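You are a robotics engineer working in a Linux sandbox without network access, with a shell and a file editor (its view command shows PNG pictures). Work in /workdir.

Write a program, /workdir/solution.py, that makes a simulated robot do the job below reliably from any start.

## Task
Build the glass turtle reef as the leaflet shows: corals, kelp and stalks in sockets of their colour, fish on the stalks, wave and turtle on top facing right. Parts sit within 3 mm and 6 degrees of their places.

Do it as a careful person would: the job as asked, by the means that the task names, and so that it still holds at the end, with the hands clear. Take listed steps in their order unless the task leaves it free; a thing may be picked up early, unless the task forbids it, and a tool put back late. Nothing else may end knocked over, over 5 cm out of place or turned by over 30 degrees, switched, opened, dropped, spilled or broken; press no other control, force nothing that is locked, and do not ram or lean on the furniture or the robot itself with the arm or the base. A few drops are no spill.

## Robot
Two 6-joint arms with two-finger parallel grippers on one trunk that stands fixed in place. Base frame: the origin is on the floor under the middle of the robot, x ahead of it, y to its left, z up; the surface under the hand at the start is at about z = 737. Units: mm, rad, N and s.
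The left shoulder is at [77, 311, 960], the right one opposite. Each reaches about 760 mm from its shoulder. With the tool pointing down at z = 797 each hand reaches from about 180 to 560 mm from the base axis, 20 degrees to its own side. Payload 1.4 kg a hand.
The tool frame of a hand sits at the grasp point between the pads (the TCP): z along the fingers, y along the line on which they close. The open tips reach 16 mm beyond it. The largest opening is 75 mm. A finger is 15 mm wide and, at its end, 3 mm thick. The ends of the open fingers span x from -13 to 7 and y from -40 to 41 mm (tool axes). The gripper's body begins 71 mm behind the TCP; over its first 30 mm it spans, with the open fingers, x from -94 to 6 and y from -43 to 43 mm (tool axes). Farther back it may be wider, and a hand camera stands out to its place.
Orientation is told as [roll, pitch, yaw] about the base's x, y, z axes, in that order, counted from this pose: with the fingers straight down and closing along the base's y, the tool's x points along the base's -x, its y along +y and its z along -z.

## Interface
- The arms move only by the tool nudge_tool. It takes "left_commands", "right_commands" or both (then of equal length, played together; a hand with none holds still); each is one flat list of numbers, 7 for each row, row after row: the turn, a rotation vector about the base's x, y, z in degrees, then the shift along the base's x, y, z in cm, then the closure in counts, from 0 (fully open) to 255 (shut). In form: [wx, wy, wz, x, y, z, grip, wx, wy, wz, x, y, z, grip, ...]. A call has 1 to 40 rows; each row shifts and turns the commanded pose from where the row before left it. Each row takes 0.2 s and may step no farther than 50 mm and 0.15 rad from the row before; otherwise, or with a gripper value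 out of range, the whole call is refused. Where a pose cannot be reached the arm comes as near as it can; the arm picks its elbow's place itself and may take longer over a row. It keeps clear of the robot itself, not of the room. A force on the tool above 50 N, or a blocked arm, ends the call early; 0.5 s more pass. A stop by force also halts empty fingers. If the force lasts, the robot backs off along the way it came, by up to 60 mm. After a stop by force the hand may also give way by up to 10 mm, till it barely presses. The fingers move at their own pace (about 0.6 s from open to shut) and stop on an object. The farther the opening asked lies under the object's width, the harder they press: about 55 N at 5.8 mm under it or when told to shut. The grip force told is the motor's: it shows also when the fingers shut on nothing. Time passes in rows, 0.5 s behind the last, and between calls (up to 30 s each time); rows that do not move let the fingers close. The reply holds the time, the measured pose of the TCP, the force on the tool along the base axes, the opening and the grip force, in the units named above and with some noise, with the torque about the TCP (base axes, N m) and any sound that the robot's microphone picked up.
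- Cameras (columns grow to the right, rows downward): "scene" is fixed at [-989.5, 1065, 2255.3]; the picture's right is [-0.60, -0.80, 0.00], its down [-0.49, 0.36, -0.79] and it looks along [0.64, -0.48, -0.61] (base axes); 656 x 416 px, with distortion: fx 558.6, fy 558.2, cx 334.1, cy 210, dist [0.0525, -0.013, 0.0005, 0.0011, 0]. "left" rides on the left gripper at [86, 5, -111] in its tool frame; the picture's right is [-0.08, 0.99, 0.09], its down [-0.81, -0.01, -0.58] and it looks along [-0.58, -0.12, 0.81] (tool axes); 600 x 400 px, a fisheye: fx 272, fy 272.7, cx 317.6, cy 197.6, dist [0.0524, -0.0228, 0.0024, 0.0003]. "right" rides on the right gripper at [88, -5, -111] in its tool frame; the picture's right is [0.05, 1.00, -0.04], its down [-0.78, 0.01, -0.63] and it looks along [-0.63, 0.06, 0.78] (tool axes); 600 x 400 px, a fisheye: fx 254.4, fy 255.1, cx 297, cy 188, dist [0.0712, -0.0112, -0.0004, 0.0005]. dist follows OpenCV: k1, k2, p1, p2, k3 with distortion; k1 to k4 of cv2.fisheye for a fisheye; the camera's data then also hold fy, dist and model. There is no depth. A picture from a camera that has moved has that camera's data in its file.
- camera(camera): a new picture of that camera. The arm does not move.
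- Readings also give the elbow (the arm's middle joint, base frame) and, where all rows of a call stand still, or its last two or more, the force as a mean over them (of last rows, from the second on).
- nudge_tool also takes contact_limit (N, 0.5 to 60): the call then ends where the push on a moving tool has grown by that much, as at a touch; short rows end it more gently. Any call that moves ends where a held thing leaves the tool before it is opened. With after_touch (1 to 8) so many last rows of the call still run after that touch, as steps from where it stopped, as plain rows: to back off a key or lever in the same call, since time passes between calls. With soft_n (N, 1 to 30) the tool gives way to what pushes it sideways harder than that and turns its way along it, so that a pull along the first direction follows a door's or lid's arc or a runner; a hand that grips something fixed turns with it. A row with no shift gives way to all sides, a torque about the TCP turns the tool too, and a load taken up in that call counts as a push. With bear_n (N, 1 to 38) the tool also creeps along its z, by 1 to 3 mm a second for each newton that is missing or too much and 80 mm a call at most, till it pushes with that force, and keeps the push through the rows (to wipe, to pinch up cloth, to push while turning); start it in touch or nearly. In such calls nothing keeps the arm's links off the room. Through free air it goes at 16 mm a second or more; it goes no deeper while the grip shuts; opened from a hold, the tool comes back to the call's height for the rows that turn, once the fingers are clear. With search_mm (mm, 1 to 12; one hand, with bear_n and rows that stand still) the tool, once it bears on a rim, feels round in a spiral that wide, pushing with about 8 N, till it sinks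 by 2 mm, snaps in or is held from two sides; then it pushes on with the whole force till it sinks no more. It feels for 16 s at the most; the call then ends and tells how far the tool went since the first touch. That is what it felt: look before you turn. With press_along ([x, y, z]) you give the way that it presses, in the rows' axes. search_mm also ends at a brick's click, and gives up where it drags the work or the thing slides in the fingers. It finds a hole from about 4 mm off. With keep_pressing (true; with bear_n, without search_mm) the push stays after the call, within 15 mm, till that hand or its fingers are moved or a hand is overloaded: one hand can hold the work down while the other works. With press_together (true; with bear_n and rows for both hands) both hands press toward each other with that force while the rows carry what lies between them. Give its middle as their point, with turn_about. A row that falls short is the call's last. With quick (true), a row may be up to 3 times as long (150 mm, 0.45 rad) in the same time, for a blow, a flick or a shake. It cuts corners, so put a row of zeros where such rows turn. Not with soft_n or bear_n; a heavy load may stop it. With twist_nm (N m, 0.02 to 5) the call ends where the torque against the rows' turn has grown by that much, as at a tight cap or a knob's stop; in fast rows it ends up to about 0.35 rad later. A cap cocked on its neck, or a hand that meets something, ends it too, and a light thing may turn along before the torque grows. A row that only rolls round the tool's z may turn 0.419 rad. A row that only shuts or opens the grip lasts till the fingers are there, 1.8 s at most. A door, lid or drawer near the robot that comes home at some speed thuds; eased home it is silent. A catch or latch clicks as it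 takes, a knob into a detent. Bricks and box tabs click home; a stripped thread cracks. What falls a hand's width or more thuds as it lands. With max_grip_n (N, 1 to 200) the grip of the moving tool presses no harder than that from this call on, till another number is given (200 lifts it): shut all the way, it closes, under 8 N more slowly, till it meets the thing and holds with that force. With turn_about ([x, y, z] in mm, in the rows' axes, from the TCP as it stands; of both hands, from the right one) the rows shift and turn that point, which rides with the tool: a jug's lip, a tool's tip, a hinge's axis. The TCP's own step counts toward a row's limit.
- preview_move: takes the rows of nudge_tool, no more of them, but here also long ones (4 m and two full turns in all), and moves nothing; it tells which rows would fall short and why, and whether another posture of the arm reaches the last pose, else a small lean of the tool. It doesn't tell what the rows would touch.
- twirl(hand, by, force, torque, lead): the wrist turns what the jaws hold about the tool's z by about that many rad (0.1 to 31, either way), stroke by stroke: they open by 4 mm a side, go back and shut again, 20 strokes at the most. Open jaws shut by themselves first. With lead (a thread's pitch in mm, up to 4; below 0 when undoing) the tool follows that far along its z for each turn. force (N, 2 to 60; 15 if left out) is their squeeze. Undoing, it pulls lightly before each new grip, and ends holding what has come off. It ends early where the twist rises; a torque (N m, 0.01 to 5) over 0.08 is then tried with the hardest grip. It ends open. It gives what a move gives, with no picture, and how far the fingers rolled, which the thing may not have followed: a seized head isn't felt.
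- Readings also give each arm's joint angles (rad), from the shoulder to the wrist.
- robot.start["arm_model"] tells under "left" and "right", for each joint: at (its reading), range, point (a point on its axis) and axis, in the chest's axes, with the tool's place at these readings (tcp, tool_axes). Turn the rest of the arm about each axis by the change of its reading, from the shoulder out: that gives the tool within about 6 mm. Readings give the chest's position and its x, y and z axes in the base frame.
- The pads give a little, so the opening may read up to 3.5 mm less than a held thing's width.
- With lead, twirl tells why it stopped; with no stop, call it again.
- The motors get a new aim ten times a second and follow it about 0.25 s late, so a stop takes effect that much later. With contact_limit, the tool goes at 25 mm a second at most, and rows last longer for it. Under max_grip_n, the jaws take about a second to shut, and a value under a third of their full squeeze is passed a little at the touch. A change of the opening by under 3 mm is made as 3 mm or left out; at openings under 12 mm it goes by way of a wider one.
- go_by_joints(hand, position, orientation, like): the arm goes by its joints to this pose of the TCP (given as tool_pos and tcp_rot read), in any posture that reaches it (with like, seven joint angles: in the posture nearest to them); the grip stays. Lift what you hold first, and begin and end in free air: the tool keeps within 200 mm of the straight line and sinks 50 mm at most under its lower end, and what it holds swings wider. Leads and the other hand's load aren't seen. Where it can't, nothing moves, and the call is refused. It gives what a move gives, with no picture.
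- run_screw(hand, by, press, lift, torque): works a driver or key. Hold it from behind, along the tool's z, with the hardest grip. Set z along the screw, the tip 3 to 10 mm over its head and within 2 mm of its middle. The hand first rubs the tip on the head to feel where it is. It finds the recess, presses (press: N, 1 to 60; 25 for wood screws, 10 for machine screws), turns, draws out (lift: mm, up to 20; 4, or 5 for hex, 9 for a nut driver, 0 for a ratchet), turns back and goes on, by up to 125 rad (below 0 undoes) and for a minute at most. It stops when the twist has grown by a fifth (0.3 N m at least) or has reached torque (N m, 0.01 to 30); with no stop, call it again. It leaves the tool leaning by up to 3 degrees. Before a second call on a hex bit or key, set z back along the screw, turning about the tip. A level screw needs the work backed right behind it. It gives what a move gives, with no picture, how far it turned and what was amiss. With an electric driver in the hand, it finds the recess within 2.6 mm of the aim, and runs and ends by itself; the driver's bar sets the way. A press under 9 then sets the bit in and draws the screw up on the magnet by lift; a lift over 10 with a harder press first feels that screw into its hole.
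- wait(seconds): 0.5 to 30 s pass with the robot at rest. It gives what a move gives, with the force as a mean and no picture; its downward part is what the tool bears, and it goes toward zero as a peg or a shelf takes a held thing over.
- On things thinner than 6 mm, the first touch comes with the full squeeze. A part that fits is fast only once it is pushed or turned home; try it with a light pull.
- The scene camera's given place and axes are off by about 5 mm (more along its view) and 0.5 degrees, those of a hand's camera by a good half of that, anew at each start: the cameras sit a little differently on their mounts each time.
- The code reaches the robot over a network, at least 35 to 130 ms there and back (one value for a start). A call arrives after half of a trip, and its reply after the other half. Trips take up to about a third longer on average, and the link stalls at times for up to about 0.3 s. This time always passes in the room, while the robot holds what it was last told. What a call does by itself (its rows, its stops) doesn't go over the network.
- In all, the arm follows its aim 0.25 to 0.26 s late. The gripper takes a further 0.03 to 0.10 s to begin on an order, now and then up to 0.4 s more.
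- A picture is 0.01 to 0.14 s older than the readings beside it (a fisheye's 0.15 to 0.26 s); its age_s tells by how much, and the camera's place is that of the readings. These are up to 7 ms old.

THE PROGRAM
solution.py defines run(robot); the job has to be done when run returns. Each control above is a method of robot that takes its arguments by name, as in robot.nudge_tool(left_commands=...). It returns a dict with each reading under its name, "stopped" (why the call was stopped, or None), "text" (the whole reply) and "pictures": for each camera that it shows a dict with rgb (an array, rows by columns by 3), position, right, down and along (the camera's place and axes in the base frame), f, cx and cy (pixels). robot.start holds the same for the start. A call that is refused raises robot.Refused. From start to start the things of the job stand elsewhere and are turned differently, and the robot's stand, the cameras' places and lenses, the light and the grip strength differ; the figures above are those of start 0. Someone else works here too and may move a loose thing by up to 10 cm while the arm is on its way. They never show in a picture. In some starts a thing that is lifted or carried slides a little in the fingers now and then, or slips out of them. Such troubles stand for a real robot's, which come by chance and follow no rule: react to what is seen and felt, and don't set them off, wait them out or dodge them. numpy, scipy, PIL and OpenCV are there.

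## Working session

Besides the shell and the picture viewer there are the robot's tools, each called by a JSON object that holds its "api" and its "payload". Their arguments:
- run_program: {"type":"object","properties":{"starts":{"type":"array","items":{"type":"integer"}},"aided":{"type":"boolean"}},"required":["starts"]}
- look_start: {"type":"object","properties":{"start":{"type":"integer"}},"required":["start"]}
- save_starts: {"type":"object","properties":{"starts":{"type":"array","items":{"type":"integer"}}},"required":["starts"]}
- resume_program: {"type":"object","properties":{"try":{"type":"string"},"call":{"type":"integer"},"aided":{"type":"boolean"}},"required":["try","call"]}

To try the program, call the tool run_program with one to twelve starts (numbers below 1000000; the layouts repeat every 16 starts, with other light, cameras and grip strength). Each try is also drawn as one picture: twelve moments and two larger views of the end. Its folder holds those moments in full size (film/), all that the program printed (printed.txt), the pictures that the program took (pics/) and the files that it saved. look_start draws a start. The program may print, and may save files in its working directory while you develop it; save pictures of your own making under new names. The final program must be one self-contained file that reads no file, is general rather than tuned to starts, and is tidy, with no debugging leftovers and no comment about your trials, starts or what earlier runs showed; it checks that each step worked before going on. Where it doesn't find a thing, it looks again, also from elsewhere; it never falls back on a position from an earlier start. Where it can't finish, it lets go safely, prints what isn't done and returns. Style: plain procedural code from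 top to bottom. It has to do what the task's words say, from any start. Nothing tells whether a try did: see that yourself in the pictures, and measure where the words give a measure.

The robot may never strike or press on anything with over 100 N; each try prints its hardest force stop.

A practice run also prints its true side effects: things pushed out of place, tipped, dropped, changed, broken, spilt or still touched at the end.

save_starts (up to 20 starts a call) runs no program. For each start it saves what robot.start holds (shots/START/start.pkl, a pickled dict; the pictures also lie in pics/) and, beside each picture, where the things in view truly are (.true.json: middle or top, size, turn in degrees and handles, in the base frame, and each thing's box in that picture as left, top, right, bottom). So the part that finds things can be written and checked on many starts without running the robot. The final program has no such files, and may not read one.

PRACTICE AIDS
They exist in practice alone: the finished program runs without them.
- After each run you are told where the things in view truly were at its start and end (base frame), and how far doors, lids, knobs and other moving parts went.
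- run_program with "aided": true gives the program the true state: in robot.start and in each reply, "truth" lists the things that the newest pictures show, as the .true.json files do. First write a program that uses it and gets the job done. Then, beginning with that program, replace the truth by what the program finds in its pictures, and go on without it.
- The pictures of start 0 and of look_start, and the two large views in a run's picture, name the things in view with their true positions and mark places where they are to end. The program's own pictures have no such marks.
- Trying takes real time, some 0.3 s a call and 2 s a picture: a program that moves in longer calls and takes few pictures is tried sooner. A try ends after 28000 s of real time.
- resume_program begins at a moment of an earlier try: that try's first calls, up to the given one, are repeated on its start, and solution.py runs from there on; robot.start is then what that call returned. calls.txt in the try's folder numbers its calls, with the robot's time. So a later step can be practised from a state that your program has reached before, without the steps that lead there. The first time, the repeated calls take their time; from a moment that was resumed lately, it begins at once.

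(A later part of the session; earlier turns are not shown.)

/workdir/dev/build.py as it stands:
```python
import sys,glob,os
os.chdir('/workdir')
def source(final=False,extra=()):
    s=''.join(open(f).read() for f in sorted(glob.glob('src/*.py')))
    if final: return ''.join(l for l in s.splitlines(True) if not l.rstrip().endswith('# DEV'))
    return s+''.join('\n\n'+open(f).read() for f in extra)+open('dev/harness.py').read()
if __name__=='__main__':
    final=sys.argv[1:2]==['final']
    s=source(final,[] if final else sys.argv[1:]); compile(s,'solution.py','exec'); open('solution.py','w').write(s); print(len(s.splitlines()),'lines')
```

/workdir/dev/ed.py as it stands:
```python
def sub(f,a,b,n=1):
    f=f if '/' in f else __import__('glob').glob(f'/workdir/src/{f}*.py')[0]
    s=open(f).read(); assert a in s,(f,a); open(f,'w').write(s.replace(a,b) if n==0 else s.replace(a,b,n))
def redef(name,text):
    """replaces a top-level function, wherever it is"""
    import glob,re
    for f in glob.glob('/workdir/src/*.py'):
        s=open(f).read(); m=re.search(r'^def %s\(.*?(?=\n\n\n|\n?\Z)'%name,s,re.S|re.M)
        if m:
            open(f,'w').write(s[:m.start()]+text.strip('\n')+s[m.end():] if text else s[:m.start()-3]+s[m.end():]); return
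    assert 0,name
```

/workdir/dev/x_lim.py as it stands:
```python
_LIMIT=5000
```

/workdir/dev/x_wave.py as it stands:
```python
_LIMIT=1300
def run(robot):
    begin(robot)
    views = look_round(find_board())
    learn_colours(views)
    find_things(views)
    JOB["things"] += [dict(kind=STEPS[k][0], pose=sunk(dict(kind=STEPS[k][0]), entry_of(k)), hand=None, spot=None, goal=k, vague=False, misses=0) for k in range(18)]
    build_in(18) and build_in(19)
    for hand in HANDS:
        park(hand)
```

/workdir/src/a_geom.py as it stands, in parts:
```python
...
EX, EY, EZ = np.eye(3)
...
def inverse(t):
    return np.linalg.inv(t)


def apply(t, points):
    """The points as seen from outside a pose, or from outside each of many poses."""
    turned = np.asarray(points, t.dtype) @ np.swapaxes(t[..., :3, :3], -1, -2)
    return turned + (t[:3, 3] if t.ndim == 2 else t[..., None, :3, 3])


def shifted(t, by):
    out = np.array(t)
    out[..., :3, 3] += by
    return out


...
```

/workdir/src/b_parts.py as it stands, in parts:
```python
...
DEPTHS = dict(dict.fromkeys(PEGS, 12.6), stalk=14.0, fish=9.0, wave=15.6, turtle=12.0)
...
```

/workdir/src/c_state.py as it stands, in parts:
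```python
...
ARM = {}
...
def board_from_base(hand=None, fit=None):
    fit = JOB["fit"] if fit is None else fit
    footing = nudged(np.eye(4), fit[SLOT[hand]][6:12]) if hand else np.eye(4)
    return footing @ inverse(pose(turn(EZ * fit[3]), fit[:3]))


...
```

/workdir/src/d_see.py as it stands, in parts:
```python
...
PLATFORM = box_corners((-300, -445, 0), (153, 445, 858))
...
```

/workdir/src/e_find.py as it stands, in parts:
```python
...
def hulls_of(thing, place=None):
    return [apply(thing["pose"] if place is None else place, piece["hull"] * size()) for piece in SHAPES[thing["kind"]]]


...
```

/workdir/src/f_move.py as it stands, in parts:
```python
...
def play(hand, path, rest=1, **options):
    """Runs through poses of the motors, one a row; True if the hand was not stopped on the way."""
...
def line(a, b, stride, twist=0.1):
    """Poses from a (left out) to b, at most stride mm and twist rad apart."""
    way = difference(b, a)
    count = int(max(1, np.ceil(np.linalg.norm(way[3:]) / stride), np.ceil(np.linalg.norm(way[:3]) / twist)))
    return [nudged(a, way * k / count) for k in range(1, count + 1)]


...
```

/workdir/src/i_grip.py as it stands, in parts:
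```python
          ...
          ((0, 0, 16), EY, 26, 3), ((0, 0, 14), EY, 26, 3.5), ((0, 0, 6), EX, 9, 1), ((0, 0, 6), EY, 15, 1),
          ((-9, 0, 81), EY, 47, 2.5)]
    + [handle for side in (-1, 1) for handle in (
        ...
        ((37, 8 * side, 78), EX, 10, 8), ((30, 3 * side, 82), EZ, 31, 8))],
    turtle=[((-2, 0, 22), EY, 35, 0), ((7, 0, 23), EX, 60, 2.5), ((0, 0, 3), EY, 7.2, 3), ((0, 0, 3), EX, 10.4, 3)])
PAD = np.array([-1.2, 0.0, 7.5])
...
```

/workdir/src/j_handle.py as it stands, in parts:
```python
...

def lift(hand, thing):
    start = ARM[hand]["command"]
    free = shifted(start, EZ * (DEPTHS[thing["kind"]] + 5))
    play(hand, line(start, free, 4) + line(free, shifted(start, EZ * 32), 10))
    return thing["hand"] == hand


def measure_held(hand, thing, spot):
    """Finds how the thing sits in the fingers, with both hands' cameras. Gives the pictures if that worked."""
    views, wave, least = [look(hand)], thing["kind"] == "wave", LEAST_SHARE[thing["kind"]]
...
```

View /workdir/tmp/m.png

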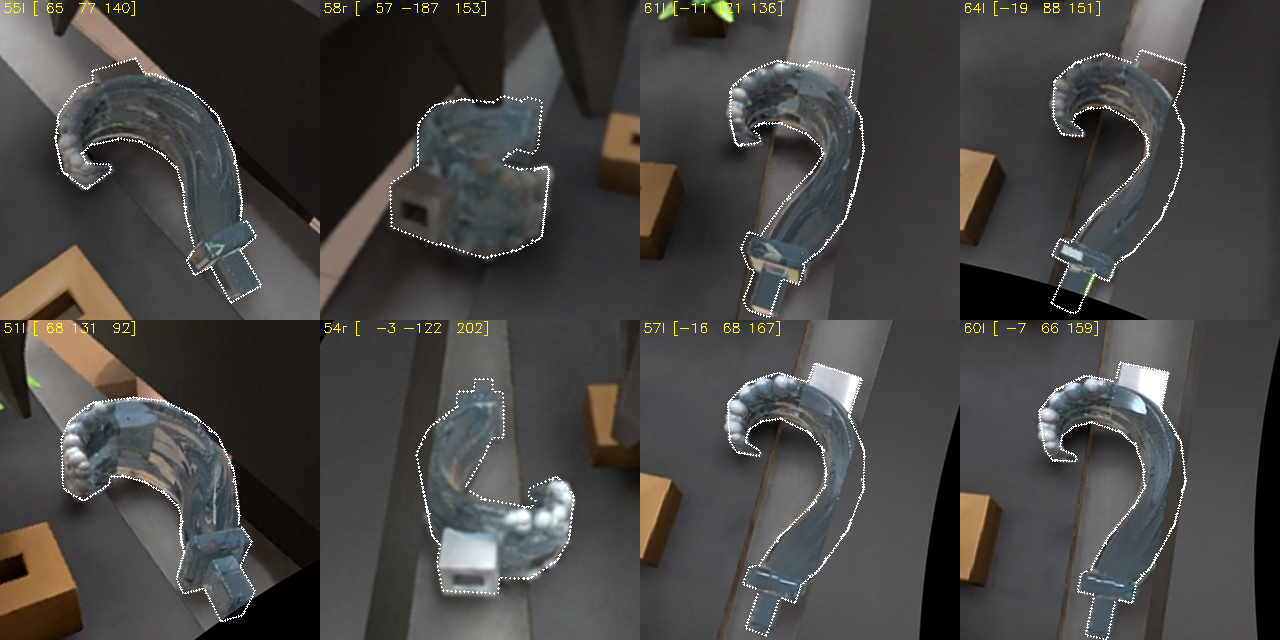

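```bash
cd /workdir; cat > tmp/e1.py <<'EOF'
exec(open('dev/ed.py').read())
s=open('src/i_grip.py').read(); a=s.index('          ((-9, 0, 81), EY, 47, 2.5)]'); b=s.index('    turtle=[((')
sub('i_',s[a:b],'''          ((-13, 7, 60), EX, 20, 2), ((-13, -7, 60), EX, 20, 2), ((-9, 0, 81), EY, 47, 2.5), ((30, 0, 82), EZ, 31, 8),
          ((3.75, 0, 109), (0.75, 0.66, 0), 28, 4), ((3.75, 0, 109), (-0.75, 0.66, 0), 28, 4)],
''')
redef('lift','''
def lift(hand, thing):
    """Raises a thing out of its hole; one that lies at the robot's platform is first drawn away from there."""
    start, nearest = ARM[hand]["command"], apply(inverse(board_from_base()), np.vstack(hulls_of(thing)))[:, 0].min()
    away = np.clip(PLATFORM[-1, 0] + 10 - nearest, 0, 30) * EX
    stops = [start] + [shifted(start, way) for way in (0.7 * away + 4 * EZ, away + 20 * EZ, away + 32 * EZ)]
    play(hand, [step for a, b in zip(stops, stops[1:]) for step in line(a, b, 4.1)])
    return thing["hand"] == hand
''')
EOF
python3 tmp/e1.py; python3 dev/build.py dev/x_wave.py
```

```text
2117 lines
```

{"api": "run_program", "payload": {"starts": [109,125,141]}}

```text
start 109: the program ran to its end; ended at 295 s after 140 calls; force stops 0; side effects: none; picture: runs/024_start109/film.png
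truly, at the start (base frame, mm): brain coral middle [365.0, -241.0, 786.0], turned 16.0 degrees; anemone middle [461.0, 211.0, 788.0], turned -102.0 degrees; tube sponge middle [326.0, 199.0, 790.0], turned -4.0 degrees; fish stalk middle [432.0, -235.0, 796.0], turned 166.0 degrees; staghorn coral middle [452.0, 314.0, 791.0], turned 12.0 degrees; kelp frond middle [394.0, 205.0, 802.0], turned -112.0 degrees; tube sponge middle [317.0, 302.0, 790.0], turned -28.0 degrees; fish stalk middle [423.0, -132.0, 796.0], turned 137.0 degrees; staghorn coral middle [384.0, 308.0, 791.0], turned -119.0 degrees; kelp frond middle [491.0, -127.0, 802.0], turned 5.0 degrees; tube sponge middle [428.0, -184.0, 790.0], turned -70.0 degrees; fish stalk middle [332.0, -132.0, 794.0], turned 82.0 degrees; staghorn coral middle [500.0, -229.0, 791.0], turned 108.0 degrees; anemone middle [389.0, 256.0, 788.0], turned 138.0 degrees; brain coral middle [321.0, 251.0, 786.0], turned -156.0 degrees; little fish middle [246.0, 283.0, 782.0], turned -85.0 degrees
truly, at the end (base frame, mm): brain coral middle [365.0, -241.0, 786.0], turned 16.0 degrees; anemone middle [461.0, 211.0, 788.0], turned -102.0 degrees; tube sponge middle [326.0, 199.0, 790.0], turned -4.0 degrees; fish stalk middle [432.0, -235.0, 796.0], turned 166.0 degrees; kelp frond middle [394.0, 205.0, 802.0], turned -112.0 degrees; tube sponge middle [317.0, 302.0, 790.0], turned -28.0 degrees; kelp frond middle [491.0, -127.0, 802.0], turned 5.0 degrees; tube sponge middle [428.0, -184.0, 790.0], turned -70.0 degrees; fish stalk middle [332.0, -132.0, 794.0], turned 82.0 degrees; staghorn coral middle [500.0, -229.0, 791.0], turned 108.0 degrees; brain coral middle [321.0, 251.0, 786.0], turned -156.0 degrees;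 little fish middle [246.0, 283.0, 782.0], turned -85.0 degrees; little fish middle [252.0, 210.0, 782.0], turned -84.0 degrees; little fish middle [285.0, -166.0, 782.0], turned -85.0 degrees; breaking wave middle [414.0, 28.0, 844.0], turned -86.0 degrees; luminous sea turtle middle [414.0, 29.0, 904.0], turned -85.0 degrees

start 125: the program ran to its end; ended at 281 s after 153 calls; force stops 0; side effects: none; picture: runs/024_start125/film.png
truly, at the start (base frame, mm): brain coral middle [365.0, -241.0, 786.0], turned 16.0 degrees; anemone middle [461.0, 211.0, 788.0], turned -102.0 degrees; tube sponge middle [326.0, 199.0, 790.0], turned -4.0 degrees; fish stalk middle [432.0, -235.0, 796.0], turned 166.0 degrees; staghorn coral middle [452.0, 314.0, 791.0], turned 12.0 degrees; kelp frond middle [394.0, 205.0, 802.0], turned -112.0 degrees; tube sponge middle [317.0, 302.0, 790.0], turned -28.0 degrees; fish stalk middle [423.0, -132.0, 796.0], turned 137.0 degrees; staghorn coral middle [384.0, 308.0, 791.0], turned -119.0 degrees; kelp frond middle [491.0, -127.0, 802.0], turned 5.0 degrees; tube sponge middle [428.0, -184.0, 790.0], turned -70.0 degrees; fish stalk middle [332.0, -132.0, 794.0], turned 82.0 degrees; staghorn coral middle [500.0, -229.0, 791.0], turned 108.0 degrees; anemone middle [389.0, 256.0, 788.0], turned 138.0 degrees; brain coral middle [321.0, 251.0, 786.0], turned -156.0 degrees; little fish middle [246.0, 283.0, 782.0], turned -85.0 degrees
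truly, at the end (base frame, mm): brain coral middle [365.0, -241.0, 786.0], turned 16.0 degrees; anemone middle [461.0, 211.0, 788.0], turned -102.0 degrees; tube sponge middle [326.0, 199.0, 790.0], turned -4.0 degrees; fish stalk middle [432.0, -235.0, 796.0], turned 166.0 degrees; staghorn coral middle [452.0, 314.0, 791.0], turned 12.0 degrees; kelp frond middle [394.0, 205.0, 802.0], turned -112.0 degrees; tube sponge middle [317.0, 302.0, 790.0], turned -28.0 degrees; fish stalk middle [423.0, -132.0, 796.0], turned 137.0 degrees; staghorn coral middle [384.0, 308.0, 791.0], turned -119.0 degrees; kelp frond middle [491.0, -127.0, 802.0], turned 5.0 degrees; tube sponge middle [428.0, -184.0, 790.0], turned -70.0 degrees; fish stalk middle [332.0, -132.0, 794.0], turned 82.0 degrees; staghorn coral middle [500.0, -229.0, 791.0], turned 108.0 degrees; anemone middle [389.0, 256.0, 788.0], turned 138.0 degrees; brain coral middle [321.0, 251.0, 786.0], turned -156.0 degrees; little fish middle [246.0, 283.0, 782.0], turned -85.0 degrees

start 141: the program ran to its end; ended at 421 s after 241 calls; force stops 0; side effects: none; picture: runs/024_start141/film.png
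truly, at the start (base frame, mm): brain coral middle [365.0, -241.0, 786.0], turned 16.0 degrees; anemone middle [461.0, 211.0, 788.0], turned -102.0 degrees; tube sponge middle [326.0, 199.0, 790.0], turned -4.0 degrees; fish stalk middle [432.0, -235.0, 796.0], turned 166.0 degrees; staghorn coral middle [452.0, 314.0, 791.0], turned 12.0 degrees; kelp frond middle [394.0, 205.0, 802.0], turned -112.0 degrees; tube sponge middle [317.0, 302.0, 790.0], turned -28.0 degrees; fish stalk middle [423.0, -132.0, 796.0], turned 137.0 degrees; staghorn coral middle [384.0, 308.0, 791.0], turned -119.0 degrees; kelp frond middle [491.0, -127.0, 802.0], turned 5.0 degrees; tube sponge middle [428.0, -184.0, 790.0], turned -70.0 degrees; fish stalk middle [332.0, -132.0, 794.0], turned 82.0 degrees; staghorn coral middle [500.0, -229.0, 791.0], turned 108.0 degrees; anemone middle [389.0, 256.0, 788.0], turned 138.0 degrees; brain coral middle [321.0, 251.0, 786.0], turned -156.0 degrees; little fish middle [246.0, 283.0, 782.0], turned -85.0 degrees
truly, at the end (base frame, mm): brain coral middle [365.0, -241.0, 786.0], turned 16.0 degrees; anemone middle [461.0, 211.0, 788.0], turned -102.0 degrees; tube sponge middle [326.0, 199.0, 790.0], turned -4.0 degrees; fish stalk middle [433.0, -235.0, 796.0], turned 166.0 degrees; staghorn coral middle [452.0, 314.0, 791.0], turned 12.0 degrees; kelp frond middle [394.0, 205.0, 802.0], turned -112.0 degrees; tube sponge middle [317.0, 302.0, 790.0], turned -28.0 degrees; fish stalk middle [424.0, -132.0, 796.0], turned 137.0 degrees; staghorn coral middle [385.0, 308.0, 791.0], turned -119.0 degrees; kelp frond middle [491.0, -127.0, 802.0], turned 5.0 degrees; tube sponge middle [428.0, -184.0, 790.0], turned -70.0 degrees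; fish stalk middle [332.0, -132.0, 794.0], turned 82.0 degrees; staghorn coral middle [500.0, -229.0, 791.0], turned 108.0 degrees; anemone middle [389.0, 257.0, 788.0], turned 138.0 degrees; brain coral middle [322.0, 251.0, 786.0], turned -156.0 degrees; little fish middle [246.0, 283.0, 782.0], turned -85.0 degrees
```

```bash
cd /workdir; dev/st runs/024_*; dev/takes wave runs/024*; for s in 125 141; do dev/ev runs/024_start$s | grep -v "PLAN" | cut -c1-150 | grep -E "==|FAIL|HELD|TAP|STEP|DROP|TAKE|PREV"; done
```

```text
024_start109 18wave@0:SSSTrHTrrrH1 19turt@104:TrrH1  real 447 s cpu 58 s
024_start125 18wave@0:(X)x4SSSTHTH1 .  real 402 s cpu 45 s
024_start141 18wave@0:(X)x4SSScTXDSSSTH3 .  real 704 s cpu 61 s
024_109@52 [31, 0, 84] w 31.6 gap +1.9 later -1.5 lean 16 sh 0.47 rot 6 d 5
024_125@68 [31, 0, 84] w 31.6 gap +1.0 later -0.6 lean 13 sh 0.55 rot 3 d 1
024_141@72 [31, 0, 84] w 31.6 gap +0.1 later -31.7 lean 13 DROP
024_109@72 [4, 0, 112] w 19.1 gap +0.4 later -0.4 lean 66 sh 0.46 rot 1 d 3
024_125@87 [4, 0, 112] w 19.1 gap +0.4 later +0.0 lean 72 sh 0.46 rot 0 d 2
024_141@143 [6, -1, 112] w 19.1 gap +0.1 later -0.2 lean 21 sh 0.56 rot 4 d 9
== runs/024_start125
[68] TAKE wave right gap 32.6 of 31.6 lean 13 [30.6 0. 83.64]
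[79] HELD wave 3 share 0.55 sd 0.2 [-0.61 -1.71 -1.89 1.3 0.36 0.18]
[87] TAKE wave left gap 19.5 of 19.1 lean 72 [3.83 0. 112.2]
[102] HELD wave 3 share 0.46 sd 0.2 [-0.15 0.24 0.1 -0.19 1.9 0.57]
[111] TAP wave 0 [0.12 -0.21 2.05] [0.03 0.75 -16.14] [-0.2, 0.8, 2.9]
[116] STEP 18 True
[125] TAKE turtle left gap 35.8 of 35.7 lean 16 [-2.04 -0. 22.44]
[133] HELD turtle 2 share 0.64 sd 0.2 [0.78 -0.46 -0.54 0.15 -0.53 -0.49]
[144] TAP turtle 0 [0.36 0.07 0.79] [0.48 -0.07 -12.6] [1.8, -1.4, 5.6]
[149] STEP 19 True
== runs/024_start141
[72] TAKE wave right gap 31.7 of 31.6 lean 13 [30.6 0. 83.64]
[76] DROPPED wave [-211.71 115.79 22.27]
[76] FAILED wave left
[143] TAKE wave right gap 19.2 of 19.1 lean 21 [6.16 -0.53 112.03]
[160] HELD wave 3 share 0.56 sd 0.1 [2.57 0. 2.64 -1.58 8.99 0.73]
[167] TAP wave 0 [0.3 0.14 1.18] [-0.16 2.72 -1.25] [0.0, -1.3, 1.6]
[184] TAP wave 1 [0.28 0.58 1.45] [-0.07 4.91 -6.8] [0.4, -2.0, 1.4]
[194] TAP wave 2 [0.78 0.35 1.57] [-1.05 6. -15.06] [-1.5, -3.9, 4.1]
[199] STEP 18 True
[209] TAKE turtle left gap 35.9 of 35.7 lean 16 [-2.04 0. 22.44]
[218] HELD turtle 2 share 0.71 sd 0.2 [0.66 -0.2 0.15 -0.21 -1.08 -0.49]
[232] TAP turtle 0 [0.36 -0.57 1.49] [-0.14 -0.22 -12.9] [-0.4, 0.8, 4.9]
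[237] STEP 19 True
```

```bash
cd /workdir; grep -E "^\[(6[5-9]|7[0-6])\]" runs/024_start141/notes.txt | cut -c1-210;  grep -E "^\[(6[6-9]|7[0-2])\]" runs/024_start125/notes.txt | cut -c1-210; grep -E "^\[(5[1-6])\]" runs/024_start109/notes.txt | cut -c1-210; dev/evr 024_start141 76 143 | cut -c1-160
```

```text
[65]  move left 20 at [-148.93  220.77   71.96] lag [ 0.02 -2.82 -0.46] 0.5 F [0.7, 0.5, 1.0] gap 34.6 0.0  
[66] look left 102/180  [-0.04 -0.29  0.3   1.27  0.41 -0.08] 
[66] CONFIRM wave 2 share 0.64 [-0.37  0.92  0.68 -0.68  0.29  0.17]
[68]  move right 10 at [-196.53   30.96   27.84] lag [-1.4  -0.73 -2.36] 0.4 F [1.3, 1.2, 1.5] gap 41.6 0.1  
[69]  move right 2 at [-197.47   29.47   25.27] lag [-1.32  0.08 -1.59] 0.4 F [-1.7, -1.6, 0.7] gap 41.6 0.1  
[70]  move right 2 at [-196.75   30.91   25.48] lag [-1.75 -0.75 -1.47] 0.4 F [-0.8, -0.9, 0.2] gap 41.6 0.0  
[71]  move right 2 at [-197.1    31.09   25.58] lag [-2.06 -1.39 -1.41] 0.4 F [-0.1, -2.0, 0.3] gap 41.6 0.0  
[72]  move right 3 at [-198.5    30.09   24.91] lag [-0.66 -0.29 -0.81] 0.1 F [-1.2, 0.1, -0.4] gap 31.7 13.2  
[72] TAKE wave right gap 31.7 of 31.6 lean 13 [30.6   0.   83.64]
[73]  move right 3 at [-199.41   29.65   24.58] lag [ 0.14  0.21 -0.51] 0.7 F [-1.0, -1.4, -0.9] gap 30.7 35.2  
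[74]  move right 13 at [-187.47   33.92   46.03] lag [ 6.54 -3.99 10.79] 3.3 F [-3.9, 1.6, -16.1] gap 32.2 38.3  
[74] PLAN 18 wave 7.2 [-211.71  115.79   22.27] ['left', 19.073999999999998, None, array([ 81.07,   5.65, 283.15])]
[75] route right 3 1.6 15 [0 5] [50.71 60.  ]
[76]  move right 18 at [-137.06   34.1    93.09] lag [154.49 -58.21 168.13] 63.2 F [0.9, 2.4, -0.4] gap 0.0 31.0 stopped in row 4 (right hand): the held thing left the tool; the commanded pose is now the measur
[76] DROPPED wave [-211.71  115.79   22.27]
[76] FAILED wave left
[66]  move right 9 at [-197.34   31.42   29.81] lag [ 0.13  0.26 -4.24] 0.7 F [-0.2, 0.4, 0.5] gap 41.6 0.0  
[67]  move right 2 at [-197.31   31.38   26.8 ] lag [ 0.47  0.4  -3.74] 0.7 F [0.0, -0.2, 1.3] gap 41.6 0.1  
[68]  move right 3 at [-196.99   31.22   25.39] lag [-0.03  0.6  -2.34] 0.4 F [0.6, 2.9, 1.9] gap 32.6 14.8  
[68] TAKE wave right gap 32.6 of 31.6 lean 13 [30.6   0.   83.64]
[69]  move right 3 at [-196.52   31.47   25.4 ] lag [ 0.07  0.1  -2.34] 0.2 F [0.3, 1.8, 0.1] gap 32.0 38.7  
[70]  move right 12 at [-181.39   31.14   53.69] lag [-1.4  -0.3   1.56] 0.4 F [-0.1, 0.4, -2.0] gap 32.0 37.7  
[70] PLAN 18 wave 6.9 [-195.22  114.56   25.87] ['left', 19.073999999999998, None, array([ 81.14,   6.96, 283.14])]
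[71] route right 3 1.6 15 [4 5] [60. 60.]
[72]  move right 18 at [  5.86 -40.97 252.28] lag [0.2  5.6  6.32] 2.2 F [-1.1, -0.4, -2.6] gap 32.0 38.6  
[51]  move right 2 at [-192.04   22.12   31.23] lag [ 1.51 -1.2  -1.17] 0.4 F [-0.8, -0.9, 0.7] gap 41.3 0.2  
[52]  move right 3 at [-192.42   21.21   30.94] lag [ 1.81 -0.2  -0.87] 0.3 F [-1.0, -1.8, -0.1] gap 33.5 14.7  
[52] TAKE wave right gap 33.5 of 31.6 lean 16 [30.6  -0.   83.64]
[53]  move right 3 at [-192.86   20.59   30.36] lag [ 2.61  0.2  -0.37] 0.4 F [0.5, 0.9, -0.4] gap 32.8 34.9  
[54]  move right 12 at [-174.37   21.28   58.92] lag [-1.21 -1.3   3.23] 0.8 F [0.9, 1.0, -1.7] gap 32.0 32.6  
[54] PLAN 18 wave 6.0 [-197.89  103.96   32.21] ['left', 19.073999999999998, None, array([ 80.78,   6.27, 283.16])]
[55] route right 0 1.7 17 [4 5] [60. 60.]
[56]  move right 20 at [  8.26 -39.53 247.21] lag [-1.53  1.22  9.54] 2.5 F [-1.4, -0.2, -2.5] gap 32.0 32.9  
== 024_start141
[76] move right 18 at [-137.06 34.1 93.09] lag [154.49 -58.21 168.13] 63.2 F [0.9, 2.4, -0.4] gap 0.0 31.0 stopped in row 4 (right
[76] DROPPED wave [-211.71 115.79 22.27]
[93] search wave [-216.4 47.3 28.75] 0.36 [-257.62 111.59 -20.63] up [0.5 -0.75 0.43] x [-0.65 0.01 0.76]
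[122] search wave [-221.2 61.65 19.3] 0.47 [-285.66 97.73 20.3] up [0.79 -0.6 -0.1] x [-0.08 -0.27 0.96]
[122] PLAN 18 wave 8.9 [-285.66 97.73 20.3] ['right', 19.07]
[132] CONFIRM wave 3 0.70 [-2.76 0.16 0.54 -0.36 -0.95 -3.57]
[132] search wave [-221.45 61. 9.55] 0.31 [-269.8 95.19 -12.16] up [0.65 -0.65 0.39] x [-0.53 -0.02 0.85]
[132] PLAN 18 wave 7.6 [-286.03 96.78 16.73] ['right', 19.07]
[137] CONFIRM wave 1 0.67 [-1.49 -1.55 -0.63 -0.41 0.29 -0.28]
[143] TAKE wave right gap 19.2 of 19.1 lean 21 [6.16 -0.53 112.03]
```

```bash
cd /workdir; cat > tmp/e1.py <<'EOF'
exec(open('dev/ed.py').read())
redef('lift','''
def lift(hand, thing):
    """Raises a thing; one that lies at or under the edge of the robot's platform is first drawn away from there."""
    for _ in range(9):
        if thing["hand"] and np.vstack(hulls_of(thing, inverse(board_from_base()) @ thing["pose"]))[:, 0].min() < PLATFORM[-1, 0] + 10:
            play(hand, [shifted(ARM[hand]["command"], (5, 0, 1))], 0)
    start = ARM[hand]["command"]
    free = shifted(start, EZ * (DEPTHS[thing["kind"]] + 5))
    play(hand, line(start, free, 4) + line(free, shifted(start, EZ * 32), 10))
    return thing["hand"] == hand
''')
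EOF
python3 tmp/e1.py; echo '_LIMIT=6000' > dev/x_lim.py; python3 dev/build.py dev/x_lim.py; rm -rf tmp/src_025; cp -r src tmp/src_025; df -h /workdir | tail -1
```

```text
2110 lines
/dev/vda        252G  5.0G   77G   7% /
```

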